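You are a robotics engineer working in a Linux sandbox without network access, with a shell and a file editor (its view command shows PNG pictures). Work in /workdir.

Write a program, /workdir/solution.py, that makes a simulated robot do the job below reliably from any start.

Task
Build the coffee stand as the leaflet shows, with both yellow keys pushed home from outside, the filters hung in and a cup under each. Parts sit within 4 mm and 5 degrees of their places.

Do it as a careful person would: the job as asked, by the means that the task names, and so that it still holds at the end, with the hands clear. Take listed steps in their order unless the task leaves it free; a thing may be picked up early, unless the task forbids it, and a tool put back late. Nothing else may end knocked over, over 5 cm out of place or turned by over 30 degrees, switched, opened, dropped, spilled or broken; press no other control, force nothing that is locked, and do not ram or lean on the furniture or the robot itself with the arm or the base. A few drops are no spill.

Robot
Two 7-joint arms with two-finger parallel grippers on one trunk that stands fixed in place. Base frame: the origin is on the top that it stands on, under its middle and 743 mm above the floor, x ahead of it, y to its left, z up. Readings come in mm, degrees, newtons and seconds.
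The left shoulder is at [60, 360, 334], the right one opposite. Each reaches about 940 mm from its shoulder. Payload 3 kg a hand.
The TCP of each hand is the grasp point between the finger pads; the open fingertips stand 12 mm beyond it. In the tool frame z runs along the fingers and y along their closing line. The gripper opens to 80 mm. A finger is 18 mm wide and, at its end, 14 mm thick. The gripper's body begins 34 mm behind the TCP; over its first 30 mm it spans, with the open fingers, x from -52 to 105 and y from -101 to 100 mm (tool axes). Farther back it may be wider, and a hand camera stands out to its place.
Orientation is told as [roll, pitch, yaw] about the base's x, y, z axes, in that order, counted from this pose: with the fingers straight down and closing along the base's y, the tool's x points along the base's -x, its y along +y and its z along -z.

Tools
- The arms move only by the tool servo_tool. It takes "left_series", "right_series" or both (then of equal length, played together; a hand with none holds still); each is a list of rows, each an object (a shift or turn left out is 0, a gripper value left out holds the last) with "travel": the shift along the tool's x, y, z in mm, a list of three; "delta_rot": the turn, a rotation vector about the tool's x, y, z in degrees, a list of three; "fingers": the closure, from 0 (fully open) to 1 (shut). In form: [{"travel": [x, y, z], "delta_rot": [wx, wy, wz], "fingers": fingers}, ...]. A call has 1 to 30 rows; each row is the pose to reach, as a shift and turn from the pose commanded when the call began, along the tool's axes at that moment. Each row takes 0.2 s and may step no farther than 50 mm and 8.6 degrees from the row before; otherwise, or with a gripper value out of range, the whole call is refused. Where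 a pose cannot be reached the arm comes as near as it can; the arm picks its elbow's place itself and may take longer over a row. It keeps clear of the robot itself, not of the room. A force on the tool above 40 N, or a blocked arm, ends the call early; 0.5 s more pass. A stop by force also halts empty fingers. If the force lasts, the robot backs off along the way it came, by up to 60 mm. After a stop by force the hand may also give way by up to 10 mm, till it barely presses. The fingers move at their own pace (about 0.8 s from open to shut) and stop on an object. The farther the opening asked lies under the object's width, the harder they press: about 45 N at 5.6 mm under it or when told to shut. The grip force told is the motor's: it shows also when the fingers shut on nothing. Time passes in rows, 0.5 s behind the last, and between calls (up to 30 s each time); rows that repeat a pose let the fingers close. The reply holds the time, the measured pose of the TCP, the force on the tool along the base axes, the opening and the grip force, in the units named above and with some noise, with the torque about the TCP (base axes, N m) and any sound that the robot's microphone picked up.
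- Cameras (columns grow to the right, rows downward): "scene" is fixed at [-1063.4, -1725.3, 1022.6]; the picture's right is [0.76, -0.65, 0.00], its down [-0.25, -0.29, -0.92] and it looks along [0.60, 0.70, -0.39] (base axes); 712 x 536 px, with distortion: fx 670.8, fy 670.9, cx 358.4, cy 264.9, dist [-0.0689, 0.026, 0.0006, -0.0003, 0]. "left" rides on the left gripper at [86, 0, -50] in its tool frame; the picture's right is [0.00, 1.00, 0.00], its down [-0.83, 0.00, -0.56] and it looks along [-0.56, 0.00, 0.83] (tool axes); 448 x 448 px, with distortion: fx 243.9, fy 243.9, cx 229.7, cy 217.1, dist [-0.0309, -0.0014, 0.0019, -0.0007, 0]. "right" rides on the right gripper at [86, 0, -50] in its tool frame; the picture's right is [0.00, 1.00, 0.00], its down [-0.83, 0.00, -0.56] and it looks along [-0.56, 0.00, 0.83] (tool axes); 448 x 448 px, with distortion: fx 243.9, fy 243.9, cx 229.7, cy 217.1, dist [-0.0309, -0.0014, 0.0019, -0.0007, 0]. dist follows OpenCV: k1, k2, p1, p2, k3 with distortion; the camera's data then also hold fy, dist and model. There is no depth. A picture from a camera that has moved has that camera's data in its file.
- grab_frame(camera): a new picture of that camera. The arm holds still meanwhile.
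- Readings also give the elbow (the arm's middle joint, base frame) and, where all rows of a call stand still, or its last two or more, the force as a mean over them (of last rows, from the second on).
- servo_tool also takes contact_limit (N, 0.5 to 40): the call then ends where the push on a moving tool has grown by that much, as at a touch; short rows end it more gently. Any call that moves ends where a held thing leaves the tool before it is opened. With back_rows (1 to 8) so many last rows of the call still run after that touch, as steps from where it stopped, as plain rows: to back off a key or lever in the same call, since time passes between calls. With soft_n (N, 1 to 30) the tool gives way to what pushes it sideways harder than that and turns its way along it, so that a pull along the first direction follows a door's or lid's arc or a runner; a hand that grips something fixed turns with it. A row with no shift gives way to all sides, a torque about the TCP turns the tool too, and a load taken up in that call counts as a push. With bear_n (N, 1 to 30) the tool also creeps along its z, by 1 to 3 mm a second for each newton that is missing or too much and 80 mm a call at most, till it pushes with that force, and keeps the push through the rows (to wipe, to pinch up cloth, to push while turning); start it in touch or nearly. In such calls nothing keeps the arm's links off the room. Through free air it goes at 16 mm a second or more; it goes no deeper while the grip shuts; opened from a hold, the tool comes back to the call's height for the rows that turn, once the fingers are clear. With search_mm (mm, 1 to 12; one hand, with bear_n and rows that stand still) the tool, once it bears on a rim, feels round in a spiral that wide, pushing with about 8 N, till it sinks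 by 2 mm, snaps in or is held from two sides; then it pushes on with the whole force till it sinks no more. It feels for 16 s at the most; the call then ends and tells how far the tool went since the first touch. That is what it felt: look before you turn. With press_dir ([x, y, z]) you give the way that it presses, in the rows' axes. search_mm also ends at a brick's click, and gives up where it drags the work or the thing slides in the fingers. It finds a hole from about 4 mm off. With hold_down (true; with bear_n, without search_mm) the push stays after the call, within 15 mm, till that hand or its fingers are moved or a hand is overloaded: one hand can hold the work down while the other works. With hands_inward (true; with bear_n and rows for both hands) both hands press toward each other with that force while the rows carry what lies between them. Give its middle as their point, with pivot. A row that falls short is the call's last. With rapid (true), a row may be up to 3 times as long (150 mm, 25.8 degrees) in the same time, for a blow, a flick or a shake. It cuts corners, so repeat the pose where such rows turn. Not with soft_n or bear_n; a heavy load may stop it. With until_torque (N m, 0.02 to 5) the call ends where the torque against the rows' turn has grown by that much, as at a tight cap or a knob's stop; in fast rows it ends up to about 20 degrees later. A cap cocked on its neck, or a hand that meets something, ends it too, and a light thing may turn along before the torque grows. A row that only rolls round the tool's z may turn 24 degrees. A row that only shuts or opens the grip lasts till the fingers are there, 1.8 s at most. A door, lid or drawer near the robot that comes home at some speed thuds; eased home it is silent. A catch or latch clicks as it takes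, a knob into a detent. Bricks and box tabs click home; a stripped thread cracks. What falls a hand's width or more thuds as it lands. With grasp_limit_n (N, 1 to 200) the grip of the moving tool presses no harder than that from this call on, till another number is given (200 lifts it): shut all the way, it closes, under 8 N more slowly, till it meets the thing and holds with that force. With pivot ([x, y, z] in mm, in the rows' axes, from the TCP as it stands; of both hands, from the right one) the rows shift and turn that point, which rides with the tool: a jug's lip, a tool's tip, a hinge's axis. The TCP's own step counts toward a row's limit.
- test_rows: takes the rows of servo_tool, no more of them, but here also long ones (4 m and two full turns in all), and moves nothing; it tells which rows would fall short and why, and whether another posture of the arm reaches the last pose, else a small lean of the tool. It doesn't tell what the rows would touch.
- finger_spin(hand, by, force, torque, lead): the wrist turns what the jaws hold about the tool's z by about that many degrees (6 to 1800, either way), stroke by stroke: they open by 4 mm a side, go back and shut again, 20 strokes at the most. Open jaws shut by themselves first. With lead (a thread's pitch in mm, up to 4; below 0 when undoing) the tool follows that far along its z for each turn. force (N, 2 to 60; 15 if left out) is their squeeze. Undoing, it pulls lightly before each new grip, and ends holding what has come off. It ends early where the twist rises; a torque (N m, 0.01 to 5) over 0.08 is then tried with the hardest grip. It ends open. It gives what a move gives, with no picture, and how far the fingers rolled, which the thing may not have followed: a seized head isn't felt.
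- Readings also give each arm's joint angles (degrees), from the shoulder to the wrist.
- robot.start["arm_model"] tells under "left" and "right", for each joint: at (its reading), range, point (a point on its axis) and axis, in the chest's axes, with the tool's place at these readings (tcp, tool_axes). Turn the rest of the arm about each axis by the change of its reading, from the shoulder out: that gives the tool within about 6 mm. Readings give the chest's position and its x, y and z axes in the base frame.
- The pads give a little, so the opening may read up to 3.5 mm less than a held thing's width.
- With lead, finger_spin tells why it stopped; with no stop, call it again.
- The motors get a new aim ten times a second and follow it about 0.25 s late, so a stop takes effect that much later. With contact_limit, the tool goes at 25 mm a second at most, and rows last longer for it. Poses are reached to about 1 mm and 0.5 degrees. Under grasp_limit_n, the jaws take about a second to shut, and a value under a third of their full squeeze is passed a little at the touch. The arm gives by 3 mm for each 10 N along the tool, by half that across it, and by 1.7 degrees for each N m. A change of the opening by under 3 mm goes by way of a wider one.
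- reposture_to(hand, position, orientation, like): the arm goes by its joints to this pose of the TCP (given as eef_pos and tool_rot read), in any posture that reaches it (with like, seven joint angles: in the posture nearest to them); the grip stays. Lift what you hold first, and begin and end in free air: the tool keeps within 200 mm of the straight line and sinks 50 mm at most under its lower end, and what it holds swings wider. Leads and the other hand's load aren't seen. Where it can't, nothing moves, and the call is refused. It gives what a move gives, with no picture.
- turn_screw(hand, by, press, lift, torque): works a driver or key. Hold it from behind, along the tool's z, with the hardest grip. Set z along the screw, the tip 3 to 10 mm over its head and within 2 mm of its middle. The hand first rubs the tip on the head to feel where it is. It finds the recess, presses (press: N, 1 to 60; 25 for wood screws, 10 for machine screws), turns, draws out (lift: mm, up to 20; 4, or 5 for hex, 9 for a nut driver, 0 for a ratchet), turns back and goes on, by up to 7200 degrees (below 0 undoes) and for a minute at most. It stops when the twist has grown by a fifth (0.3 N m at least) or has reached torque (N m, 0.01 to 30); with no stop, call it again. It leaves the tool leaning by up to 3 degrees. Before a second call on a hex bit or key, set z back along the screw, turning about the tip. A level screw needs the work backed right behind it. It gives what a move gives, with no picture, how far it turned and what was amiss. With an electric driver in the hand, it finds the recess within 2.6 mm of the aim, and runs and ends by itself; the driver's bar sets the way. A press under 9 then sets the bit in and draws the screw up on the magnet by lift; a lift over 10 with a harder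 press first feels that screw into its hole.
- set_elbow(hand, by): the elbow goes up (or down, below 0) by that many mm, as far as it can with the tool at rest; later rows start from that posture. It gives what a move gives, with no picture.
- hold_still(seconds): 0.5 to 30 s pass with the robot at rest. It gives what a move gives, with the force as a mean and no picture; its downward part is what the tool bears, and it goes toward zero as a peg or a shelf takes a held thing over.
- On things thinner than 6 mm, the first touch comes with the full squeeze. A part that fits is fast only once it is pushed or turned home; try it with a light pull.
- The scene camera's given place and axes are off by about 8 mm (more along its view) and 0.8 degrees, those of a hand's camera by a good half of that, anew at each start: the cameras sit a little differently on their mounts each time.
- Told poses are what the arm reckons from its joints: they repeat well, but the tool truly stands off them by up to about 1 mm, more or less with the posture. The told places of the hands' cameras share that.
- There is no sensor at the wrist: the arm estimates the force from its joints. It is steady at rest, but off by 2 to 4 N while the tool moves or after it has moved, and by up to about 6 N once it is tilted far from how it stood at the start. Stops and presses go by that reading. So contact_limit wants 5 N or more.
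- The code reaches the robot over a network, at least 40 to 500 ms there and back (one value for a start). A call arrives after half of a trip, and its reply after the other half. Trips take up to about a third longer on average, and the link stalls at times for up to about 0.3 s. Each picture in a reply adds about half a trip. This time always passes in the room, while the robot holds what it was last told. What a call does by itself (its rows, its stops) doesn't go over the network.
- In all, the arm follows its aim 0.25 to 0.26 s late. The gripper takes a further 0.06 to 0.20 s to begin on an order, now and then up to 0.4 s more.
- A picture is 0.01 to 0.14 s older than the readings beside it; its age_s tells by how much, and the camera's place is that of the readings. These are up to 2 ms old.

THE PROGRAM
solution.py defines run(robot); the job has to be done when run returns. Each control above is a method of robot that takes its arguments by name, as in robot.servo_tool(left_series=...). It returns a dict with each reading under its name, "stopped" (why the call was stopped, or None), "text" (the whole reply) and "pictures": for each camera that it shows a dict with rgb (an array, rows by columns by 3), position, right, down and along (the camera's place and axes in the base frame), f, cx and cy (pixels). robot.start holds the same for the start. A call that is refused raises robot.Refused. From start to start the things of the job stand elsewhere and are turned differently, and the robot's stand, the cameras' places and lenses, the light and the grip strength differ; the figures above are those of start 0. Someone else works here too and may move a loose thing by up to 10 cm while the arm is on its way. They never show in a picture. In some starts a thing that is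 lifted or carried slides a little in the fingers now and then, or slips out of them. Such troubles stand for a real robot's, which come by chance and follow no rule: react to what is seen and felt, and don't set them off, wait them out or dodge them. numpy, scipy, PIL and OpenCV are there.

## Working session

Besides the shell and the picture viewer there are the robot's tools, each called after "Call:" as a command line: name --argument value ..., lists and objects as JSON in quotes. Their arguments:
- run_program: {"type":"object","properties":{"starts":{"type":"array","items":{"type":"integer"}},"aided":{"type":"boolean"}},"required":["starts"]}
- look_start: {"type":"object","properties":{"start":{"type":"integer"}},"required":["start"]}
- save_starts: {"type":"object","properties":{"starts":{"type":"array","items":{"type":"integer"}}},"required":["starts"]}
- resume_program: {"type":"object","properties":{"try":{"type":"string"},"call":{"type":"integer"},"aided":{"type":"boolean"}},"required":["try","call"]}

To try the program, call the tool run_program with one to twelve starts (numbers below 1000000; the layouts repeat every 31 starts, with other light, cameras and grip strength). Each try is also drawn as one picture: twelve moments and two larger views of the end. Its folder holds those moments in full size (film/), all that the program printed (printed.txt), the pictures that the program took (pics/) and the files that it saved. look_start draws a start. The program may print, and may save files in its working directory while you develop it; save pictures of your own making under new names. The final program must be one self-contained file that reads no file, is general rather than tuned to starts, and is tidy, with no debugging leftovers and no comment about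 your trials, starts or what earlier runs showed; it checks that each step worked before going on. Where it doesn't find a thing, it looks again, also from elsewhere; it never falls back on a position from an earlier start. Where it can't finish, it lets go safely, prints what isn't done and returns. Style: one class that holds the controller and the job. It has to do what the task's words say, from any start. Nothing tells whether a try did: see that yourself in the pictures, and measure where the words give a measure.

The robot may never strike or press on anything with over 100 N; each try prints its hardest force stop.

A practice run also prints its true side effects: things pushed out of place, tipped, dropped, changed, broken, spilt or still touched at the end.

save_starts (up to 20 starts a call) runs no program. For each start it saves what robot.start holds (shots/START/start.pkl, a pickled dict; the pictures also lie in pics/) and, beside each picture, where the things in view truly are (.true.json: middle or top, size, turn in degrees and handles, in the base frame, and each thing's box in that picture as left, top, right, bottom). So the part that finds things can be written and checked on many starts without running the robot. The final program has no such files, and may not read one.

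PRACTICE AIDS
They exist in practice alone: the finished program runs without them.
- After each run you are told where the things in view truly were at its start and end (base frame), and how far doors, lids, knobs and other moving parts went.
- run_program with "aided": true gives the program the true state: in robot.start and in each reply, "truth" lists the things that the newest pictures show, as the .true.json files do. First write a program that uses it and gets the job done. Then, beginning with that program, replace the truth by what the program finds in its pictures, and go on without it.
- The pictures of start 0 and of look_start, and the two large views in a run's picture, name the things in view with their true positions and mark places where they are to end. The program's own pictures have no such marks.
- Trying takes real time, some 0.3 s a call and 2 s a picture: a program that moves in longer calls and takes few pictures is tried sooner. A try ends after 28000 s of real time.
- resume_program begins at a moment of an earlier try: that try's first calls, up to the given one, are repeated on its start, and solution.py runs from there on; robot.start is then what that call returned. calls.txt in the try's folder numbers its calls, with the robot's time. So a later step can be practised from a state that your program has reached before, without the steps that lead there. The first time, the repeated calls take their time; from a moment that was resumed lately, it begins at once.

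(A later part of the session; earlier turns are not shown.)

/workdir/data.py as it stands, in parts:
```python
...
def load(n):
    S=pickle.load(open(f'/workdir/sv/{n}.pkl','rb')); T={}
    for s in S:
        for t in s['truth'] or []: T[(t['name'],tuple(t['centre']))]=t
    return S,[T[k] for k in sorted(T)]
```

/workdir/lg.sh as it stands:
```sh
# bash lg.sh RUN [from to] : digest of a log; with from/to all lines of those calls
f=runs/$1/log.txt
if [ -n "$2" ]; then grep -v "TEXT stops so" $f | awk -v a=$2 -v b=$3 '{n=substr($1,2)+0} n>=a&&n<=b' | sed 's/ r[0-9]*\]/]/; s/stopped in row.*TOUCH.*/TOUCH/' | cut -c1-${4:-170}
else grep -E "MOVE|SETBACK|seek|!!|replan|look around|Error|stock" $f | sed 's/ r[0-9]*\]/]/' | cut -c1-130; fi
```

```bash
cd /workdir; bash lg.sh 021_start49 403 436 190 | grep -v 'CHECKP\|!!'; echo; bash lg.sh 020_start45 388 420 190 | grep -v 'CHECKP\|!!'; bash lg.sh 021_start36 482 496 190 | grep -v 'CHECKP\|!!'; python3 -c "
import pickle
s=pickle.load(open('shots/0/start.pkl','rb')); print(s['arm_model']['left']['range'])"
```

```text
[403 686s]   repos l dq=1 [342.7 236.2  98.6] F [ 2.3 -0.7  0.2] op 59.9 
[404 686s]   look l
[404 686s] confirm board 0.79 410 [0.9 0. ]
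[405 688s]   servo l  [344.3 216.1  53. ] F [-0.2 -2.   0.3] op 59.9 
[406 690s]   servo l contac=7 [344.6 199.5  16.5] F [-0.8 -0.8 -0.1] op 59.9 
[407 692s]   servo l  [344.6 199.6  16.6] F [-1.2  0.3 -0.1] op 35.9 
[408 693s]   servo l contac=25 [344.6 199.4  27. ] F [ 1.1  0.1 -5.1] op 35.9 
[409 694s]   servo l  [344.6 199.9 106.6] F [ 0.2 -1.  -4.7] op 35.9 
[410 697s]   repos l dq=0 [499.6 318.2 291.4] F [ 0.2 -1.3 -4.4] op 35.9 
[411 697s]   reposture_to left REFUSED it found no way there; nothing moved [  -2.   -7.   -4.  133. -149.  -26. -113.] [  13.  -10.    2.  138. -108.   -4. -110.] [536. 125. 347.]
[412 697s]   reposture_to left REFUSED it found no way there; nothing moved [  -2.   -7.   -4.  133. -149.  -26. -113.] [  14.   -2.    5.  128. -110.   -0. -105.] [579.  89. 346.]
[413 697s]   reposture_to left REFUSED it found no way there; nothing moved [  -2.   -7.   -4.  133. -149.  -26. -113.] [  14.   -0.    0.  126. -114.    7. -114.] [630. 160. 346.]
[414 700s]   repos l dq=1 [386.9 503.5 380.6] F [ 0.6 -0.4 -3.5] op 35.9 
[415 702s]   repos l dq=0 [462.6 522.3 361.4] F [-0.4  0.7 -3.1] op 35.9 
[416 704s]   repos l dq=4 [518.7 436.4 371.4] F [ 1.  -0.1 -2.4] op 35.9 
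[417 705s]   repos l dq=2 [556.1 339.8 324.3] F [-0.1 -0.1 -3. ] op 35.9 
[418 705s]   reposture_to left REFUSED it found no way there; nothing moved [ -61.  -21.   52.  137. -122.  -14. -130.] [  -8.  -19.   33.  142.  -73.   13. -117.] [536. 103. 380.]
[418 705s] SETBACK holding no free way for the left arm
[419 705s]   reposture_to left REFUSED it found no way there; nothing moved [ -61.  -21.   52.  137. -122.  -14. -130.] [  -8.  -19.   33.  142.  -73.   13. -117.] [536. 103. 380.]
[420 705s]   reposture_to left REFUSED it found no way there; nothing moved [ -61.  -21.   52.  137. -122.  -14. -130.] [ -10.  -10.   34.  132.  -76.   14. -116.] [586.  93. 395.]
[421 709s]   repos l dq=2 [613.9 234.6 396.3] F [ 0.7  0.5 -2.1] op 35.9 
[422 711s]   repos l dq=3 [479.8 173.8 384.2] F [ 0.1  0.2 -2. ] op 35.9 
[423 712s]   repos l dq=4 [452.5 236.8 384.7] F [ 1.6 -1.  -3. ] op 35.9 
[424 712s]   reposture_to left REFUSED it found no way there; nothing moved [ -24.  -39.   24.  151. -117.  -21. -130.] [ -30.   -3.   14.  136.  -95.   20. -121.] [610. 507. 303.]
[425 712s]   reposture_to left REFUSED it found no way there; nothing moved [ -24.  -39.   24.  151. -117.  -21. -130.] [  10.  -20.   21.  141.  -74.   11. -113.] [500.  45. 413.]
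[425 712s] SETBACK holding no free way for the left arm
[426 712s]   reposture_to left REFUSED it found no way there; nothing moved [ -24.  -39.   24.  151. -117.  -21. -130.] [  10.  -28.   19.  149.  -71.   10. -117.] [472.  77. 413.]
[427 712s]   reposture_to left REFUSED it found no way there; nothing moved [ -24.  -39.   24.  151. -117.  -21. -130.] [   9.  -30.   17.  149.  -70.   10. -120.] [483. 100. 422.]
[428 712s]   reposture_to left REFUSED it found no way there; nothing moved [ -24.  -39.   24.  151. -117.  -21. -130.] [   5.  -26.   16.  145.  -79.    7. -120.] [511. 116. 433.]
[429 712s]   reposture_to left REFUSED it found no way there; nothing moved [ -24.  -39.   24.  151. -117.  -21. -130.] [  12.  -40.   18.  154.  -67.   15. -121.] [446. 112. 444.]
[429 712s] SETBACK holding no free way for the left arm
[430 712s]   reposture_to left REFUSED it found no way there; nothing moved [ -24.  -39.   24.  151. -117.  -21. -130.] [ -2. -22.  12. 150. -75.  13. -90.] [537. 241. 347.]
[431 712s]   reposture_to left REFUSED it found no way there; nothing moved [ -24.  -39.   24.  151. -117.  -21. -130.] [ -2. -32.  11. 158. -76.  13. -90.] [498. 263. 360.]
[432 712s]   reposture_to left REFUSED it found no way there; nothing moved [ -24.  -39.   24.  151. -117.  -21. -130.] [ -17.    3.   -9.  125. -105.   -7. -103.] [637. 517. 333.]
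[433 718s]   repos l dq=1 [567.9  86.8 452.1] F [ 0.7  0.1 -2. ] op 35.9 
[434 720s]   repos l dq=0 [582.7 185.9 386.1] F [ 2.5 -1.4 -1.3] op 35.9 
[435 722s]   repos l dq=1 [499.9 237.3 277.6] F [-0.1 -0.3 -2.6] op 35.9 
[436 723s]   repos l dq=6 [452.  265.5 107.2] F [ 2.3  0.  -2.5] op 35.9 

[388 656s]   servo l  [373.5 240.6  41.5] F [-1.7  1.   0.1] op 54.8 
[389 657s]   servo l contac=25 [373.2 240.3  51.4] F [-1.   1.  -3.8] op 54.8 
[390 659s]   servo l  [373.2 240.1 132.3] F [-0.8  0.9 -3.6] op 54.8 
[391 663s]   repos l dq=1 [394.5 471.7 375.7] F [ 0.2 -0.4 -5.2] op 54.8 
[392 665s]   repos l dq=4 [559.5 287.3 412.5] F [ 1.   2.7 -4.3] op 54.8 
[393 665s]   reposture_to left REFUSED it found no way there; nothing moved [  -6.  -20.    3.  137. -121.   -8. -105.] [  17.   -3.    5.  128.  -79.   10. -113.] [607.  78. 386.]
[394 665s]   reposture_to left REFUSED it found no way there; nothing moved [  -6.  -20.    3.  137. -121.   -8. -105.] [  18.   -2.    8.  123.  -79.   14. -110.] [615.  50. 417.]
[395 668s]   repos l dq=1 [551.5 160.2 452.4] F [ 0.2  0.9 -3.3] op 54.8 
[396 668s]   reposture_to left REFUSED it found no way there; nothing moved [ -56.  -42.   56.  126. -113.  -26.  -82.] [ -5.  -7.  28. 121. -86.  -4. -89.] [583.  17. 486.]
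[397 670s]   repos l dq=1 [ 413.7 -125.5  439.1] F [-0.2  0.6 -3.6] op 54.8 
[398 670s]   reposture_to left REFUSED it found no way there; nothing moved [ -32.  -19.   71.  116. -116.  -17.  -90.] [  7.   5.  35. 116. -87.  -0. -93.] [ 492. -144.  426.]
[398 670s] SETBACK holding no free way for the left arm
[399 670s]   reposture_to left REFUSED it found no way there; nothing moved [ -32.  -19.   71.  116. -116.  -17.  -90.] [-17.  -7.  58. 117. -76. -10. -42.] [ 445. -160.  516.]
[400 670s]   reposture_to left REFUSED it found no way there; nothing moved [ -32.  -19.   71.  116. -116.  -17.  -90.] [-11.  -5.  53. 115. -65. -15. -43.] [ 437. -175.  571.]
[401 670s]   reposture_to left REFUSED it found no way there; nothing moved [ -32.  -19.   71.  116. -116.  -17.  -90.] [ -9.  -7.  56. 115. -67. -10. -38.] [ 402. -199.  561.]
[402 670s]   reposture_to left REFUSED it found no way there; nothing moved [ -32.  -19.   71.  116. -116.  -17.  -90.] [-15. -17.  56. 116. -95.  -9. -35.] [ 406. -157.  526.]
[402 670s] SETBACK holding no free way for the left arm
[403 670s]   reposture_to left REFUSED it found no way there; nothing moved [ -32.  -19.   71.  116. -116.  -17.  -90.] [ 17.  -2.  31.  99. -74.  19. -72.] [ 498. -171.  659.]
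[404 670s]   reposture_to left REFUSED it found no way there; nothing moved [ -32.  -19.   71.  116. -116.  -17.  -90.] [ 11.   8.  34. 107. -70.  25. -65.] [ 573. -128.  461.]
[405 670s]   reposture_to left REFUSED it found no way there; nothing moved [ -32.  -19.   71.  116. -116.  -17.  -90.] [ 13.  12.  35.  96. -68.  33. -66.] [ 602. -143.  524.]
[406 670s]   reposture_to left REFUSED it found no way there; nothing moved [ -32.  -19.   71.  116. -116.  -17.  -90.] [ 14.  11.  35.  97. -68.  33. -66.] [ 592. -143.  528.]
[406 670s] SETBACK holding no free way for the left arm
[407 670s]   reposture_to left REFUSED it found no way there; nothing moved [ -32.  -19.   71.  116. -116.  -17.  -90.] [  -0.    5.   41.  118.  -92.   -6. -102.] [ 476. -134.  411.]
[408 684s]   repos l dq=3 [ 423.7 -183.6  615.1] F [-0.2  1.8 -4.1] op 54.8 
[409 684s]   reposture_to left REFUSED it found no way there; nothing moved [ -50.  -33.   78.   85. -130.  -26.  -58.] [ -9.  -3.  44. 103. -99. -11. -86.] [ 512. -119.  605.]
[410 686s]   repos l dq=1 [519.3 -99.2 606.7] F [-1.6  1.3 -3.1] op 54.8 
[411 686s]   reposture_to left REFUSED it found no way there; nothing moved [ -39.  -14.   69.  100. -113.  -12.  -91.] [ -29.    6.   60.  114.  -99.    3. -122.] [592. -36. 441.]
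[412 688s]   repos l dq=2 [ 428.6 -166.8  625.9] F [ 0.   1.4 -3.4] op 54.8 
[413 689s]   repos l dq=8 [ 342.6 -233.3  601.1] F [ 0.   1.8 -2.3] op 54.8 
[414 689s]   reposture_to left REFUSED it found no way there; nothing moved [ 17.  -2.  35. 104. -92. -13. -99.] [  32.   28.   11.  120.  -68.    5. -113.] [ 476. -119.  132.]
[414 689s] SETBACK holding no free way for the left arm
[415 689s]   reposture_to left REFUSED it found no way there; nothing moved [ 17.  -2.  35. 104. -92. -13. -99.] [ 26.   6.  26. 106. -37.  -6. -66.] [ 454. -240.  593.]
[416 689s]   reposture_to left REFUSED it found no way there; nothing moved [ 17.  -2.  35. 104. -92. -13. -99.] [ 24.   0.  22. 104. -44.  -7. -68.] [ 483. -183.  671.]
[417 695s]   repos l dq=1 [510.9 -96.1 714.6] F [-1.2 -0.7 -4.1] op 54.8 
[418 697s]   repos l dq=3 [ 557.2 -130.1  614.4] F [-0.9  2.1 -2.7] op 54.8 
[419 699s]   repos l dq=3 [ 581.1 -154.6  469.9] F [ 0.   1.6 -3.3] op 54.8 
[420 702s]   repos l dq=2 [ 557.4 -163.8  299.1] F [-0.4  0.5 -2.1] op 54.8 
[482 779s]   servo l  [ 268.5 -359.9   21.7] F [-0.2 -1.2 -0.7] op 12.6 
[483 780s]   servo l contac=25 [ 269.5 -360.3   31.7] F [-0.3  0.4 -2.4] op 12.6 
[484 782s]   servo l  [ 268.9 -359.3  130.1] F [-0.5 -0.2 -3.5] op 12.6 
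[485 784s]   repos l dq=1 [ 312.1 -372.3  293.5] F [-1.  -0.1 -3.4] op 12.6 
[486 786s]   repos l dq=2 [ 348.9 -334.9  372. ] F [-0.5 -0.9 -3.7] op 12.6 
[487 786s]   reposture_to left REFUSED it found no way there; nothing moved [ 54.  66.  25.  14.  14. 106. 103.] [ 57.  44.  14.  51.   0. 117.  88.] [ 310. -223.  338.]
[488 787s]   repos l dq=1 [ 438.8 -242.   431.9] F [-1.4 -0.9 -3. ] op 12.6 
[489 787s]   reposture_to left REFUSED it found no way there; nothing moved [ 40.  53.  23.  30.  18. 110.  95.] [ 56.  28.  -1.  77. -28. 150.  58.] [381.  44. 432.]
[490 787s]   reposture_to left REFUSED it found no way there; nothing moved [ 40.  53.  23.  30.  18. 110.  95.] [ 56.  24.   8.  85. -31. 137.  59.] [364.  12. 402.]
[491 787s]   reposture_to left REFUSED it found no way there; nothing moved [ 40.  53.  23.  30.  18. 110.  95.] [ 46.  41.  10.  49. -14. 131.  67.] [454. -77. 388.]
[491 787s] SETBACK holding no free way for the left arm
[492 787s]   reposture_to left REFUSED it found no way there; nothing moved [ 40.  53.  23.  30.  18. 110.  95.] [ 56.  31.  -1.  75. -29. 149.  57.] [396.  39. 418.]
[493 789s]   repos l dq=1 [ 420.  -164.8  420.3] F [-0.6 -0.4 -1.2] op 12.6 
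[494 791s]   repos l dq=0 [264.5  65.4 462.4] F [ 0.9 -1.4 -2.3] op 12.6 
[495 792s]   repos l dq=0 [395.6  39.2 347.9] F [ 1.5 -1.4 -2.7] op 12.6 
[496 792s]   look l
[496 792s] confirm filter 0.64 545 [0.4 0.2]
[496 792s] stand [('ba', 0.0, 0), ('bo', 0.56, 21)] [0.1 0. ] 0.0
[[-164.0, 164.0], [-99.0, 99.0], [-164.0, 164.0], [6.0, 174.0], [-164.0, 164.0], [-33.0, 179.0], [-209.0, 119.0]]
```

```bash
cd /workdir && wc -c src/*.py && cat src/20_class.py && cat src/80_look.py
```

```text
  2669 src/00_head.py
 15503 src/10_shapes.py
  8050 src/15_grasps.py
  6849 src/20_class.py
 13623 src/30_fit.py
 23056 src/40_find.py
 11308 src/50_arm.py
 24221 src/60_plan.py
  5601 src/70_move.py
 10942 src/80_look.py
 15199 src/85_hands.py
  6395 src/90_job.py
143416 total
HANDS = ('left', 'right')
MOUNT = pose((86, 0, -50), Rotation.from_matrix(
    [[0, -0.8268, -0.5625], [1, 0, 0], [0, -0.5625, 0.8268]]).as_matrix())   # a hand's camera
FLAT = np.array([1.0, 1, 0, 0, 0, 1])               # how a thing on a level top is free to move
HELD = np.array([1, 0.04, 1, 0.03, 1, 0.03])        # and how one between the pads is
SLID = np.array([1, 0.04, 0.3, 0.005, 0.008, 0.005])    # or one that is too small to show its turn
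GRIPPED = np.array([1, 0.3, 1, 1, 1, 0.3])          # or one that is held by a round bar
FIRM = np.array([0.03, 0.03, 0, 0, 0, 0.004])       # and the stand, whose place is well known
FREE = np.ones(6)
REST = np.radians([0, 0, 0, 120, 0, 60, -20])       # the posture that the arms are drawn to
PARKED = np.radians([-85, -28, 0, 128, 0, 80, -20])  # an arm that waits, turned outward
EASE = np.array([0.3, 0.6, 1.0, 0.3, 0.7, 0.5, 0.1])  # how strongly each joint is drawn to it
POSTURE_SEEDS = np.radians([[0, 0, 0, 120, 0, 60, 50], [0, 0, 0, 120, 0, 60, -140],
                            [-45, 20, 60, 120, -60, 70, -45], [45, 20, -60, 120, 60, 70, -45],
                            [70, 45, -80, 150, 90, 60, -45], [-90, 65, 85, 150, -58, 90, -140],     # for places near by
                            [0, 0, 0, 150, -145, 10, 50], [0, 0, 0, 150, 145, 10, -140]])
SWUNG_SEEDS = np.radians([[s * out, lean, -s * 1.1 * out, 115, s * out, 70, roll]
                          for s in SIDES for out, lean in ((30, 40), (55, 65)) for roll in (50, -140)])
HOVER = 90.0                                        # from this far the hand comes in to a grasp
LOWERING = [HOVER * UP, 25 * UP]                    # the way on which a thing is put on the table
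AROUND = [(0, 0)] + [carry(turn('z', way), (far, 0, 0))[:2]     # the places at which an opening is felt for
                     for far, first in ((2.2, 0), (3.9, 30), (4.5, 0)) for way in range(first, 360, 60)]
ASIDE = dict(key=3, cup=3, filter=3, board=3.5, upright=4, rack=6)   # the cost of putting a thing aside
BRIEF, FAIR, THOROUGH = 25, 70, 400                 # how many grasps are weighed for a move
DETOUR = 3.0                                        # the cost of one more move
ASKEW = (180, 160, 200, 140, 220, 25, -25, 45, -45)    # turns at which a filter may hang for a while
STEPS = ('base', 'upright', 'cup', 'board', 'key', 'filter')        # the leaflet's order
TABLE = ((-50, 850), (-830, 560))                   # the spans of x and y in which things are sought
SURVEY = [('left', (330, 60, 450), 24, 0), ('left', (330, -30, 400), 15, 70),    # the camera's place, pitch and yaw
          ('left', (330, 300, 450), 24, 0), ('left', (300, 220, 400), 0, -80),
          ('right', (330, -170, 450), 24, 0), ('right', (300, -250, 420), 10, -80),
          ('right', (330, -430, 450), 24, 0), ('right', (400, -430, 420), 0, 0),
          ('right', (300, -380, 400), 0, 80), ('right', (480, -620, 450), 34, 0),
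          ('right', (330, -660, 450), 24, 0), ('right', (150, -660, 450), 28, -70)]


def looks(count, colour, least, top=0, rest=0, band=15, yaws=(0,), freedom=FLAT, mark=None, held=0.7):
    """How a kind of thing is found: by its colour at height `top`, lying with its origin at `rest`.

    At `least` that share of its edges has to show, and as a rule the share `held` shows in the hand.
    Its `mark` is the colour that tells it from others.
    """
    return Record(count=count, colour=colour, least=least, top=top, rest=rest, band=band, yaws=yaws,
                  freedom=freedom, mark=mark or colour, held=held)


LOOKS = dict(base=looks(1, 'wood', 0.4, 30, yaws=range(0, 180, 3)),
             board=looks(1, 'wood', 0.4, 14, yaws=range(0, 180, 3)),
             rack=looks(1, 'tan', 0.3, 100, yaws=range(0, 180, 4)),
             leaflet=looks(1, 'white', 0.4, 3, band=25, yaws=range(0, 180, 3)),
             cup=looks(2, 'white', 0.45, 57, band=10),
             upright=looks(2, 'wood', 0.4, 14, rest=7, yaws=range(0, 180, 4), mark='paint', held=0.82),
             filter=looks(2, 'green', 0.55, freedom=FREE, held=0.5),
             key=looks(2, 'yellow', 0.55, held=0.65))
ALIKE = dict(cup=('cup', 'leaflet'), key=('key', 'upright'), upright=('upright',),
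             board=('base', 'upright'))             # the things whose colour may be taken for a kind's own
LEVELS = (0, 14, SEAT_Z, BASE_TOP, 100, BOARD_TOP)  # the heights of the tops that a thing may lie on


def ways_to_lay(thing):
    """A cup or key that has fallen over is turned most of the way up, and does the rest by itself.

    One that is upside down gets there by way of its side. Where there is no room for that, it is only shifted.
    """
    ways, up = LYING[thing.kind], thing.pose[2, :3]
    if thing.kind not in ('cup', 'key') or up[2] > 0.7:
        return ways if thing.kind == 'filter' else ways[:1]
    aims = [pose(rotation=way.pose[:3, :3]) for way in (ways[:1] if up[2] > -0.5 else ways[1:-1])]
    turned = [lying(thing.kind, aim @ twist(np.r_[0, 0, 0, 0.35 * unit(np.cross(up, aim[2, :3]))]), aim) for aim in aims]
    return turned + [lying(thing.kind, pose(rotation=thing.pose[:3, :3]), cost=1)]


def merit(thing):
    """How much of the views a fitted thing explains: its matched edge points, less those that aren't.

    Upside down, which is rare, it counts less.
    """
    return (thing.match * (thing.seen + 15) - 0.35 * thing.seen) * (0.8 if thing.pose[2, 2] < -0.7 else 1)


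def plain(thing):
    """Whether a fitted thing is beyond doubt."""
    return thing.match > LOOKS[thing.kind].least + 0.2


def toll(thing):
    """The cost of putting a thing aside; it grows each time."""
    return ASIDE[thing.kind] * (1 + thing.shifts)


Setback = RuntimeError      # a step went wrong, and has to be tried anew


class CoffeeStand:
    """The controller for both arms, and the job."""
    chatty = False  #DEV
    def note(self, *a): pass  #DEV
    def checkpoint(self): pass  #DEV

    def __init__(self, robot):
        self.robot = robot
        self.state = robot.start
        self.things = [part('trunk', np.eye(4))]
        self.mount = {hand: MOUNT for hand in HANDS}
        self.table_tint = {}
        self.arms = {hand: self.arm_model(hand) for hand in HANDS}
        self.held = {hand: None for hand in HANDS}
        self.grip = {}                  # how far each hand was open when it took hold
        self.failures = []              # the grasps that went wrong
        self.sited = False              # whether the base's site is chosen
        self.reviews = 0
        self.top = np.zeros((0, 2))     # points well within the table's top
        self.site = None                # where the base is still to go
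        self.rack_home = None           # where the rack is to go back to
        self.front = np.array([-1.0, -0.01, 0])
        self.chance = np.random.default_rng(0)


    # ---------------------------------------------------------------------- looking around

    def survey(self):
        """Views of the whole table, taken from above all that may stand on it."""
        known, views = self.things, []
        self.things = known + ([] if self.all('leaflet') else [part('clutter', np.eye(4))])
        try:
            for hand, eye, pitch, yaw in SURVEY:
                tool = pose(eye) @ turn('yz', pitch, yaw) @ DOWN @ pose(-MOUNT[:3, 3])
                postures, costs = self.postures(hand, [tool])
                with contextlib.suppress(Setback):
                    self.go(hand, postures[0, 0], 80)
                    views.append(self.look(hand))
        finally:
            self.things = known
        return views

    def inspect(self, point, distance=300):
        """Yields views of a point from sides that are open, each from another direction."""
        eyes = [pose(point) @ turn('zyz', roll, slant, around) @ DOWN @ shift(z=-distance)
                for slant, step in ((8, 120), (25, 45), (42, 45)) for around in range(0, 360, step)
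                for roll in range(0, 360, 60)]
        tools = np.array([eye @ inverse(MOUNT) for eye in eyes])
        tools = tools[(tools[:, 2, 2] < -0.7) & (self.hand_room(tools, 80, self.things) > 14)]
        options = []
        for hand in HANDS if len(tools) else ():
            postures, costs = (each[:, 0] for each in self.postures(hand, tools))
            fine = (costs < np.inf) & (self.arm_room(hand, postures, self.things, PARKED) > 15)
            for tool, posture, cost in zip(tools[fine], postures[fine], costs[fine]):
                eye = (tool @ MOUNT)[:3, 3]
                hidden = distance_to(self.things, np.linspace(point, eye, 30)[6:], 15).min() < 12
                options.append(Record(hand=hand, posture=posture, way=unit(eye - point), cost=cost + 4 * hidden))
        for _ in range(min(len(options), 9)):
            options.sort(key=lambda o: -o.cost - 0.5 * np.abs(o.posture - self.joints(o.hand)).max())
            best = options.pop()
            try:
                self.go(best.hand, best.posture, 80)
            except Setback:
                continue
            yield self.look(best.hand)
            for option in options:
                option.cost += 4 * ramp(option.way @ best.way, 0.8, 0.98)

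    def glance(self, hand, offset):
        """A view from a little to the side of where the hand is, if there is room for that."""
        here, things = self.tool(hand), self.besides(self.held[hand])
        tools = np.array([here @ pose(np.multiply(offset, side)) for side in SIDES])
        postures, reached = self.solve(hand, tools, np.tile(self.joints(hand), (2, 1)), pull=0, rounds=12)
        rooms = reached * np.minimum(self.hand_room(tools, self.opening(hand), things), self.arm_room(hand, postures, things))
        if rooms.max() < 10:
            return []
        self.slide(hand, tools[np.argmax(rooms)])
        view = self.look(hand)
        self.slide(hand, here)
        return [view]

    def confirm(self, thing, views, freedom=None, spread=8):
        """Refits a thing to the views; tells whether they show it near where it was thought to be."""
        freedom, before = LOOKS[thing.kind].freedom if freedom is None else freedom, thing.pose
        self.fit([thing], views, freedom, (2, 2, 2))
        best, thing.pose = copy.copy(thing), before
        self.refit(thing, views, freedom, spread)
        if thing.match > best.match + 0.04:
            best = copy.copy(thing)
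        if thing.kind == 'cup' and not self.holder(thing):
            thing.pose = best.pose
            ratings = self.handle_ratings(thing, views)
            if ratings.max() > max(ratings[0] + 3, 5):
                thing.pose = thing.pose @ turn('z', 2 * np.argmax(ratings))
                self.fit([thing], views, freedom, (2, 2))
                best = copy.copy(thing)
        self.note('confirm', thing.kind, round(float(best.match), 2), int(best.seen), np.round(gap(before, best.pose), 1))  #DEV
        shown = best.match >= LOOKS[thing.kind].least and points_of(best)[:, 2].min() > -6
        thing.pose, thing.match, thing.seen = best.pose if shown else before, best.match, best.seen
        return shown

    def stand_seen(self, views, kinds=('base', 'board')):
        """The stand's pose as the views show it, which evens out the arm's own error; None if it has moved."""
        frame = [t for t in self.things if t.kind in kinds and (t.seat or t.kind == 'base')]
        known, stand = [thing.pose for thing in frame], self.stand()
        self.fit(frame, views, FIRM, joined=True)
        change = frame[0].pose @ inverse(known[0])
        for thing, placed in zip(frame, known):
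            thing.pose = placed
        seen = sum(thing.seen for thing in frame)
        self.note('stand', [(t.kind[:2], round(float(t.match), 2), int(t.seen)) for t in frame], (change @ stand - stand)[:2, 3], round(gap(change, np.eye(4))[1], 1))  #DEV
        if seen > 60 and sum(thing.match * (thing.seen + 15) for thing in frame) < 0.3 * seen:
            self.all('base')[0].sure = False
            return None
        self.all('base')[0].sure &= bool(gap(change @ stand, stand)[0] < 2.5)
        return change @ stand if seen > 30 else stand

    def sits(self, thing, views):
        """Whether the views show a part in its seat; roughly will do where it is brought home by feel."""
        stand = self.stand_seen(views)
        seat = thing.pose = (self.stand() if stand is None else stand) @ thing.seat.place
        loose_key = thing.kind == 'key' and not thing.checked
        shown = self.confirm(thing, views, FREE, 12 if loose_key else 4)
        distance, angle = np.linalg.norm(self.middle(thing) - self.middle(part(thing.kind, seat))), gap(thing.pose, seat)[1]
        self.note('sits', thing.kind, shown, round(distance, 1), round(angle, 1))  #DEV
        by_feel = loose_key or thing.kind in ('upright', 'board') or not thing.seat.final
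        fine = shown and distance < (16 if loose_key else 7 if by_feel else 3.5) and angle < (10 if by_feel else 3.7)
        if fine or not shown:
            thing.pose = self.stand() @ thing.seat.place
        return fine

    def stays(self, thing, views):
        """Whether the views clearly show a thing about where it was thought to be."""
        if thing.seat:
            return self.sits(thing, views) and thing.seen > 50
        return self.confirm(thing, views, spread=14) and plain(thing) and self.credible(thing, views)

    def recognise(self, thing, views, area):
        """Whether the views show a thing where it was, or else anywhere in an area; it is put there."""
        if self.stays(thing, views):
            return True
        seat, self.things = thing.seat, self.besides(thing)
        found = [thing] if seat and plain(thing) else self.detect(thing.kind, views, 1, area, fallen=True)
        self.things.append(thing)
        for again in found:
            thing.pose, thing.match = again.pose, again.match
            if seat and np.any(np.greater(gap(thing.pose, self.stand() @ seat.place), (3.5, 3.7))):
                thing.seat = None
        return bool(found) or bool(seat and self.has_colour(thing, views))

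    def seek(self, thing):
        """Finds a thing that may have moved, from more and more sides; if not, it is forgotten. Returns the views."""
        place, before, seat, views = self.middle(thing), thing.pose, thing.seat, []
        thing.sure, thing.checked, shown = True, False, False
        for distance, reach in ((300, 190), (430, 400)):
            views += itertools.islice(self.inspect(place, distance), 3)
            thing.pose = before
            if shown := self.recognise(thing, views, [(x - reach, x + reach) for x in place[:2]]):
                break
        if shown and np.linalg.norm(self.middle(thing) - place) > 150:
            views += itertools.islice(self.inspect(self.middle(thing)), 2)
            shown = self.recognise(thing, views, [(x - 120, x + 120) for x in self.middle(thing)[:2]])
        self.note('seek', thing.kind, shown, self.middle(thing), thing.pose[2, :3], round(float(thing.match), 2), bool(thing.seat))  #DEV
        if thing.kind in ('base', 'rack'):      # they look the same from both sides
            thing.pose = thing.pose @ turn('z', 180 * (gap(thing.pose, before)[1] > 90))
        if seat and not (shown and thing.seat) and thing.kind in ('upright', 'board'):
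            self.distrust(STEPS[STEPS.index(thing.kind) + 1:])
        if not shown:
            self.things = self.besides(thing)
        elif thing.kind == 'base':
            self.sited &= gap(thing.pose, before)[0] < 25
            for inside in (t for t in self.things if t.seat):
                inside.pose = self.stand() @ inside.seat.place
        return views

    def distrust(self, kinds):
        """Notes that the stand's parts of these kinds have to be looked at again."""
        for thing in self.found():
            thing.sure &= not (thing.kind in kinds and (thing.seat or thing.kind == 'base'))

    def make_sure(self):
        """Looks for all the things that may have moved: the base, the loose ones, then the stand from below."""
        views = []
        for thing in sorted(self.found(), key=lambda t: (t.kind != 'base', STEPS.index(t.kind) if t.seat else 0, t.match)):
            if not thing.sure:
                thing.sure = True
                if thing.kind == 'base' or not (views and self.stays(thing, views)):
                    views = self.seek(thing)

    def take_stock(self):
        """Looks over the whole table for the things that aren't known yet, and then into its nooks."""
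        views = self.survey()
        if not self.table_tint:
            self.calibrate(views)
        for fallen in (False, True):
            for kind in filter(self.missing, LOOKS):
                self.things += self.detect(kind, views, self.missing(kind), fallen=fallen)
            nooks = self.chart_table(views)
        self.things += [part('beyond', leaflet.pose) for leaflet in self.all('leaflet') if not self.all('beyond')]
        self.note('stock', [(t.kind, self.middle(t).round(), round(float(t.match), 2)) for t in self.found()], nooks)  #DEV
        for kind in filter(self.missing, LOOKS):
            hints = self.spots(LOOKS[kind].colour, views, TABLE) if kind in ('key', 'filter') else []
            hints = [hint for hint in hints if self.off_top(hint[None])[0] < 120
                     and distance_to(self.all(kind) + self.all('leaflet'), hint[None], 20)[0] > 5]
            for place in hints[:2] + nooks:
                if self.missing(kind):
                    self.note('look around', kind, place)  #DEV
                    near = list(itertools.islice(self.inspect(place), 3))
                    self.things += self.detect(kind, near, self.missing(kind), [(x - 190, x + 190) for x in place[:2]], True)
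```

```bash
cd /workdir && cat src/85_hands.py
```

```text
    # ------------------------------------------------------------- taking and setting down

    def reach_in(self, hand, tool, opening, width, beyond=0):
        """Comes in to a pose by feel and shuts the fingers there; backs off if they don't find that width."""
        try:
            self.glide(hand, tool @ shift(z=-40), 80)
            if self.feel(hand, tool @ shift(z=beyond)) > 3 + beyond:
                raise Setback('the hand met something on its way in')
            if self.set_fingers(hand, 0):
                self.set_fingers(hand, 0)
            if abs(self.opening(hand) + 1 - width) > max(3, width / 14):
                raise Setback('the fingers did not find what they were to hold')
        except Setback:
            self.back_off(hand, opening, tool)
            raise

    def back_off(self, hand, opening, tool):
        """Opens the fingers, and draws the hand back from a pose."""
        self.set_fingers(hand, opening)
        if gap(self.tool(hand), tool)[0] < 20:
            self.slide(hand, self.tool(hand) @ shift(z=-25), 40)
        self.slide(hand, tool @ shift(z=-HOVER))

    def take(self, move):
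        """Looks at a thing from close by and closes the fingers on it; tells whether it still lay as planned."""
        hand, thing, chosen = move.hand, move.thing, move.grasp
        self.go(hand, move.taking(), chosen.opening)
        planned, views = thing.pose, [self.look(hand)]
        if thing.kind == 'filter':
            views += self.glance(hand, (0, 45, 0))
        thing.sure = self.confirm(thing, views)
        tool = thing.pose @ chosen.pose
        if not thing.sure or np.any(np.greater(gap(planned @ chosen.pose, tool), (7, 7))):
            return False
        thing.sure = False
        self.reach_in(hand, tool, chosen.opening, chosen.width, 3 if thing.kind == 'base' else 0)
        for other in self.all('filter'):
            other.sure &= other is not thing and distance_to([thing], points_of(other), 3).min() > 2.5 or bool(other.seat)
        thing.in_hand, thing.seat, thing.checked = inverse(chosen.pose), None, False
        self.held[hand], self.grip[hand] = thing, self.opening(hand)
        return True

    def lift(self, move):
        hand, start = move.hand, self.tool(move.hand)
        try:
            self.feel(hand, moved(start, move.way[0]), 25)
        finally:
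            self.slide(hand, moved(start, move.way[-1]), 80)

    def check_hold(self, hand):
        """Sees how the held thing sits in the fingers; it may have slid down and swung. Returns the view."""
        thing, view, tool = self.held[hand], self.look(hand), self.tool(hand)
        freedom, looks, expected = GRIPPED if thing.kind == 'filter' else HELD, LOOKS[thing.kind], thing.pose
        self.confirm(thing, [view], SLID if thing.kind == 'key' else freedom)
        if thing.seen > 30 and (thing.match < looks.held or gap(thing.pose, expected)[1] > 8):
            best, down = copy.copy(thing), tool[2, 1] * tool[:3, 1] - UP
            for drop, swing in itertools.product((0, 8, 16), sorted(range(-60, 61, 12), key=abs)):
                thing.pose = moved(tool @ turn('y', swing) @ thing.in_hand, drop * down)
                self.refit(thing, [view], freedom, 12)
                if thing.match > max(best.match + 0.06, looks.least + 0.05) and thing.seen > best.seen / 2:
                    best = copy.copy(thing)
            thing.pose, thing.match = best.pose, best.match
            self.note('!! in-hand search', round(float(best.match), 2), np.round(gap(best.pose, expected), 1))  #DEV
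        aside = carry(inverse(thing.pose) @ expected, (0, 0, 10))[1]
        if thing.kind == 'board' and abs(aside) < 4:    # its round holes keep it from sliding sideways
            thing.pose = thing.pose @ shift(y=aside)
        thing.in_hand = inverse(tool) @ thing.pose
        return view

    def bring(self, hand, placed):
        """The tool's pose that puts the held thing at a pose."""
        return placed @ inverse(self.held[hand].in_hand)

    def release(self, hand, opening):
        self.held[hand] = None
        self.back_off(hand, opening, self.tool(hand))

    def press(self, hand, direction, force, **options):
        """Pushes along a direction with a force for a moment."""
        along = (direction @ self.tool(hand)[:3, :3]).tolist()
        self.act('servo_tool', **{hand + '_series': [{}] * 5}, bear_n=force, press_dir=along, **options)

    def aim(self, move):
        """Looks at the held thing and at the stand; returns the pose that the thing is to reach."""
        view = self.check_hold(move.hand)
        if np.any(np.greater(gap(inverse(move.thing.in_hand), move.grasp.pose), (14, 14))):
            raise Setback(f'the {move.thing.kind} has slid in the fingers')
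        if move.goal.place is None:
            return move.goal.pose
        return self.intact_stand(view, move.thing.kind) @ move.goal.place

    def intact_stand(self, view, coming):
        """The stand's pose in a view, if all is in its place for the kind of part that is coming."""
        stand = self.stand_seen([view], STEPS[:4] if coming in ('board', 'key') else ('base', 'board'))
        if stand is None or (coming == 'board' and any(t.seen > 60 and t.match < 0.4 for t in self.all('upright'))):
            self.distrust(STEPS)
            raise Setback('the stand is not as it was')
        return stand

    def short_of(self, hand, placed, direction):
        """How far the held thing still has to go along a direction."""
        return (self.middle(part(self.held[hand].kind, placed)) - self.middle(self.held[hand])) @ direction

    def sink(self, hand, placed, limit, depth, places=AROUND, clear=0):
        """Lowers the held thing by feel, at place after place, till it comes within `depth` of its seat.

        Between two places it is lifted, at least till it is `clear` of its seat by that much.
        """
        for attempt, offset in enumerate(places):
            aimed = moved(placed, self.stand()[:3, :2] @ offset)
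            if attempt:
                self.slide(hand, moved(self.tool(hand), max(clear - self.short_of(hand, placed, -UP), 6) * UP), 30)
                self.slide(hand, self.bring(hand, moved(aimed, self.short_of(hand, placed, -UP) * UP)), 30)
            self.feel(hand, self.bring(hand, moved(aimed, -4 * UP)), limit)
            self.note('sink short', np.round(offset, 1), self.short_of(hand, placed, -UP))  #DEV
            if self.short_of(hand, placed, -UP) < depth:
                return
        raise Setback(f'the {self.held[hand].kind} does not go in')

    def plug(self, hand, placed):
        """Feels a tenon into its mortise, or the board onto its tenons, and pushes it home."""
        if self.held[hand].kind == 'upright':
            self.sink(hand, placed, 10, TENON - 6)
        else:       # caught by one tenon only, the board tips and seems to go in
            self.sink(hand, placed, 8, 14, AROUND[:7], 44)
        self.press(hand, -UP, 20)
        if self.short_of(hand, placed, -UP) > 3.5:
            self.press(hand, -UP, 25, search_mm=3)
        self.note('plug short after press', self.short_of(hand, placed, -UP), (self.held[hand].pose - placed)[:3, 3])  #DEV
        if not -5 < self.short_of(hand, placed, -UP) < 3.5:
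            raise Setback(f'the {self.held[hand].kind} does not go home')

    def thread(self, hand, placed, out):
        """Feels for the board with a key's shank, and slides the key along it into the tenon.

        A key that sticks on its way is let go for a moment, so that it can settle.
        """
        self.feel(hand, self.bring(hand, moved(placed, out - 5 * UP)), 6)
        level = self.held[hand].pose[2, 3] - placed[2, 3] + 0.5
        self.slide(hand, self.bring(hand, moved(placed, out + level * UP)))
        home = self.bring(hand, moved(placed, level * UP))
        short = self.feel(hand, home, 9)
        self.note('key level', level, 'short', short)  #DEV
        if 6 < short < 20:
            self.set_fingers(hand, 21)
            self.set_fingers(hand, 0)
            short = self.feel(hand, home, 9)
            self.note('key short again', short)  #DEV
        if short > 12:
            raise Setback('the key does not go in')

    def lay(self, hand, placed):
        """Lowers the held thing till it rests."""
        short = self.feel(hand, self.bring(hand, moved(placed, -5 * UP)), 6) - 5
        self.note('down short', short)  #DEV
        if short > 8:
            raise Setback(f'something is in the way of the {self.held[hand].kind}')

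    def set_down(self, move):
        """Brings the held thing to its goal, lets go, and sees how it stands."""
        hand, thing, goal = move.hand, move.thing, move.goal
        self.go(hand, move.setting)
        above, near = goal.way
        placed, start = self.aim(move), self.tool(hand)
        try:
            self.glide(hand, self.bring(hand, moved(placed, above)), 60)
            self.glide(hand, self.bring(hand, moved(placed, near)), 60)
            if goal.place is not None:
                placed = self.aim(move)
                self.glide(hand, self.bring(hand, moved(placed, near)), 60)
            if goal.place is None or thing.kind == 'cup':
                self.lay(hand, placed)
            elif thing.kind == 'filter':
                self.sink(hand, placed, 6, 8, AROUND[:13])
            elif thing.kind == 'key':
                self.thread(hand, placed, near * [1, 1, 0])
            else:
                self.plug(hand, placed)
        except Setback:
            if self.held[hand] and self.short_of(hand, moved(placed, near), unit(near)) > 2:
                self.slide(hand, moved(self.tool(hand), self.short_of(hand, moved(placed, near), unit(near)) * unit(near)), 30)
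            self.slide(hand, start, 60)
            raise
        self.release(hand, move.grasp.opening)
        views = [self.look(hand)]
        if goal.place is None:
            thing.pose, thing.shifts = goal.after, thing.shifts + 1
            thing.sure = self.confirm(thing, views) and plain(thing) and np.all(np.less(gap(thing.pose, goal.after), (12, 10)))
        else:
            thing.seat, thing.pose = goal, placed
            thing.sure = self.sits(thing, views)
        self.note('set', thing.kind, thing.sure, np.round(gap(thing.pose, placed), 1))  #DEV

    def change_plan(self, move, goals):
        """A new move for the thing in the hand, as it is held now: to one of the goals, or else to a rest."""
        held = Record(**{**vars(move.grasp), 'pose': inverse(move.thing.in_hand)})
        pickup = Record(thing=move.thing, hand=move.hand, grasp=held, blockers=[], cost=0,
                        taking=lambda: self.joints(move.hand))
        return next(self.moves([pickup], goals, self.besides(move.thing)), None) or self.move_aside(move.thing, [pickup])

    def put_away(self, hand):
        """Lowers the held thing, just as it is held, over the clearest spot near by, and lets go."""
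        thing, tool = self.held[hand], self.tool(hand)
        load, others = points_of(thing), self.besides(thing)
        offsets = lattice(*[np.arange(-200, 201, 40)] * 2, [-load[:, 2].min()])
        tools = np.array([moved(tool, offset) for offset in offsets])
        rooms = self.room(self.spread([pose(o) for o in offsets], load), others, 60, -99) + self.hand_room(tools, 80, others, -99)
        on_top = self.off_top(self.middle(thing) + offsets) < 20
        reached = self.solve(hand, tools, np.tile(self.joints(hand), (len(tools), 1)), pull=0, rounds=20)[1]
        best = np.argmax(rooms + 100 * on_top + 50 * reached - np.linalg.norm(offsets[:, :2], axis=1) / 20)
        self.feel(hand, moved(tool, offsets[best] * [1, 1, 0]), 10)
        self.feel(hand, moved(self.tool(hand), (offsets[best, 2] - 20) * UP), 8)
        self.release(hand, 80)
        thing.sure = False

    def deliver(self, move):
        """Sets the held thing down; where that fails, it tries again, and then looks for a rest."""
        hand, goal = move.hand, move.goal
        for attempt in range(5):
            try:
                return self.set_down(move)
            except Setback as setback:
                if not self.held[hand]:
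                    raise
                self.note('SETBACK holding', setback)  #DEV
            again = attempt < 2 and self.all('base')[0].sure and (goal.final or goal.place is not None)
            self.failures += [(hand, move.thing.kind, move.grasp.pose)] * (attempt == 2)
            if not (move := self.change_plan(move, [goal] if again else [])):
                break
        self.put_away(hand)
        raise Setback('a thing could not be set down where it should be')

    def skim(self, move):
        """Carries the base or the rack just over the table to its goal."""
        hand, thing, start, goal = move.hand, move.thing, move.thing.pose, move.goal.pose
        try:
            self.slide(hand, moved(self.tool(hand), 9 * UP), 15)
            for share in np.linspace(0, 1, int(gap(start, goal)[0] / 120) + 2)[1:]:
                if self.slide(hand, self.bring(hand, moved(blend(start, goal, share), 9 * UP)), 22):
                    raise Setback(f'the {thing.kind} was stopped on its way')
            self.feel(hand, self.bring(hand, moved(goal, -2 * UP)), 12)
        finally:
            self.release(hand, move.grasp.opening)
            thing.pose = pose(thing.pose[:3, 3] * [1, 1, 0]) @ turn('z', heading(thing.pose))
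        thing.shifts += 1

    def pinch(self, move):
        """Squeezes a key's head against its tenon; the fingers' opening tells that it is home."""
        hand, key, chosen = move.hand, move.thing, move.grasp
        self.go(hand, move.taking(), chosen.opening)
        tool, key.sure = self.intact_stand(self.look(hand), 'key') @ key.seat.place @ chosen.pose, False
        self.reach_in(hand, tool, chosen.opening, chosen.width)
        key.sure = key.checked = self.opening(hand) < chosen.width + 1.2
        self.back_off(hand, chosen.opening, tool)
        if not key.checked:
            raise Setback('the key does not go home')

    def convey(self, move):
        """Brings a thing that has just been taken to its goal."""
        thing = move.thing
        if thing.kind == 'rack' and self.rack_home is None:
            self.rack_home = thing.pose
        if thing.kind == 'base':
            self.site, self.sited = None, False
            self.skim(move)
            self.sited = True
        elif thing.kind == 'rack' and self.may_skim(move):
            self.skim(move)
        else:
            self.lift(move)
            self.deliver(move)

    def perform(self, move):
        self.note('MOVE', move.thing.kind, move.hand, *(('to', move.goal.side, move.goal.final, move.goal.pose[:3, 3]) if move.goal else ['pinch']), 'cost', round(move.cost, 1), 'w', move.grasp.width)  #DEV
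        try:
            if move.goal is None:
                self.pinch(move)
            elif self.take(move):
                self.convey(move)
            else:  #DEV
                self.note('replan')  #DEV
        except Setback:
            self.failures.append((move.hand, move.thing.kind, move.grasp.pose))
            raise
```

```bash
cd /workdir && cat src/90_job.py
```

```text
    # ----------------------------------------------------------------------------- the job

    def base_move(self):
        """The next move toward having the base at its site, with room around it; None once that is so."""
        base = self.all('base')[0]
        if not self.sited:
            self.site, self.sited = self.choose_site(), True
        blockers = [] if self.site is None else self.swept(base, self.site)
        later = (t for t in self.found() if t.kind in STEPS[2:] and not t.seat and not t.shifts)
        for thing in itertools.chain(blockers, filter(self.hemmed_in, later)):
            if move := self.next_move(thing):
                return move
        if self.site is None:
            return None
        others = self.besides(base)
        pickups = self.pickups(base, GRASPS['base'](UP), others, list(filter(self.loose, others)), [(self.site - base.pose)[:3, 3]])
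        for pickup in [] if blockers else (p for p in pickups if p.taking() is not None):
            if not pickup.blockers:
                return Record(**vars(pickup), goal=spot(self.site, []))
            if move := self.next_move(pickup.blockers[0], (), [base]):
                return move
        raise Setback('the base cannot be brought within reach')

    def part_move(self, kind):
        """The next move toward having the parts of a kind in their places; None once they are."""
        todo = [t for t in self.all(kind) if not (t.seat and t.seat.final)]
        seats = self.built(STEPS[:1] + (kind,))
        strays = [t for t in self.found() if todo and self.loose(t) and points_of(t)[:, 2].max() > 28
                  and distance_to(seats, points_of(t), 3).min() < 2]
        for thing in (t for t in strays if t.kind != kind):
            if move := self.next_move(thing):
                return move
        first = [t for t in todo if t.seat or t in strays]
        moves = [self.next_move(t, self.free_seats(t)) for t in first or todo]
        if todo and not any(moves):
            for thing in todo:
                thing.sure = False
            raise Setback(f'no way to put a {kind} in its place')
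        return min(filter(None, moves), key=lambda move: move.cost * (-1 if kind == 'upright' else 1), default=None)

    def pinch_move(self):
        """The way to squeeze home a key that is in its tenon; None once both are home."""
        for key in (key for key in self.all('key') if not key.checked):
            pickups = self.pickups(key, pinches(), self.besides(key), [], [UP])
            if pickup := next((p for p in pickups if p.taking() is not None), None):
                return Record(**vars(pickup), goal=None)
        return None

    def rack_astray(self):
        return any(np.any(np.greater(gap(rack.pose, self.rack_home), (42, 22)))
                   for rack in self.all('rack') if self.rack_home is not None)

    def rack_move(self):
        """The next move toward having the rack back at its place; None once it is."""
        if not self.rack_astray():
            return None
        if move := self.next_move(self.all('rack')[0], self.homes()):
            return move
        raise Setback('no way to put the rack back')

    def step_move(self, kind):
        """The next move of one of the leaflet's steps; None once that step is done."""
        if self.missing(kind):
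            self.take_stock()
        if self.missing(kind):
            raise Setback(f'a {kind} is nowhere to be seen')
        if kind == 'base':
            return None if any(thing.seat for thing in self.things) else self.base_move()
        return self.part_move(kind) or (self.pinch_move() if kind == 'key' else None)

    def advance(self):
        """Does the next thing that is to be done; tells whether there was one."""
        if not self.found():
            self.take_stock()
        self.make_sure()
        if move := next(filter(None, map(self.step_move, STEPS)), None) or self.rack_move():
            self.perform(move)
        return bool(move) or not self.review()

    def review(self):
        """Looks over the finished stand; tells whether all its parts are seen in their seats."""
        views = list(itertools.islice(self.inspect(carry(self.stand(), (0, 0, 170)), 330), 4))
        self.reviews += 1
        for thing in (t for t in self.things if t.seat):
            thing.sure = self.sits(thing, views) or thing.seen < 40 or thing.kind not in ('key', 'filter')
            thing.pose = self.stand() @ thing.seat.place
        return all(thing.sure for thing in self.things) or self.reviews > 2

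    def undone(self):
        """What is left of the job, in words."""
        done = [t.kind for t in self.found() if t.seat and t.seat.final and (t.checked or t.kind != 'key')]
        left = [f'{LOOKS[kind].count - done.count(kind)} x {kind}' for kind in STEPS[1:] if done.count(kind) < LOOKS[kind].count]
        return left + ['the rack is not back in its place'] * self.rack_astray()

    def empty_hands(self):
        for hand in HANDS:
            if self.held[hand]:
                self.put_away(hand)

    def persist(self, step, patience):
        """Repeats a step till it tells that nothing is left to do, or too much has gone wrong."""
        for _ in range(5 * patience):
            self.checkpoint()  #DEV
            try:
                self.empty_hands()
                if not step():
                    return
            except Exception as setback:
                self.note('SETBACK', setback if type(setback) is Setback else __import__('traceback').format_exc())  #DEV
                patience -= 1
                if not patience:
                    return print('Giving up:', setback)

    def tidy(self):
        """Does the next thing toward leaving the place in order; tells whether there was one."""
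        self.make_sure()
        if move := self.rack_move():
            self.perform(move)
        return bool(move)

    def withdraw(self):
        for hand in HANDS:
            self.travel(hand, PARKED)

    def build(self):
        """Does the job, or as much of it as can be done, and leaves both hands empty and clear."""
        self.persist(self.advance, 25)
        self.persist(self.tidy, 4)
        self.persist(self.withdraw, 3)
        print('Not done: ' + ', '.join(self.undone()) if self.undone() else 'The coffee stand is built.')


def run(robot):
    CoffeeStand(robot).build()
```

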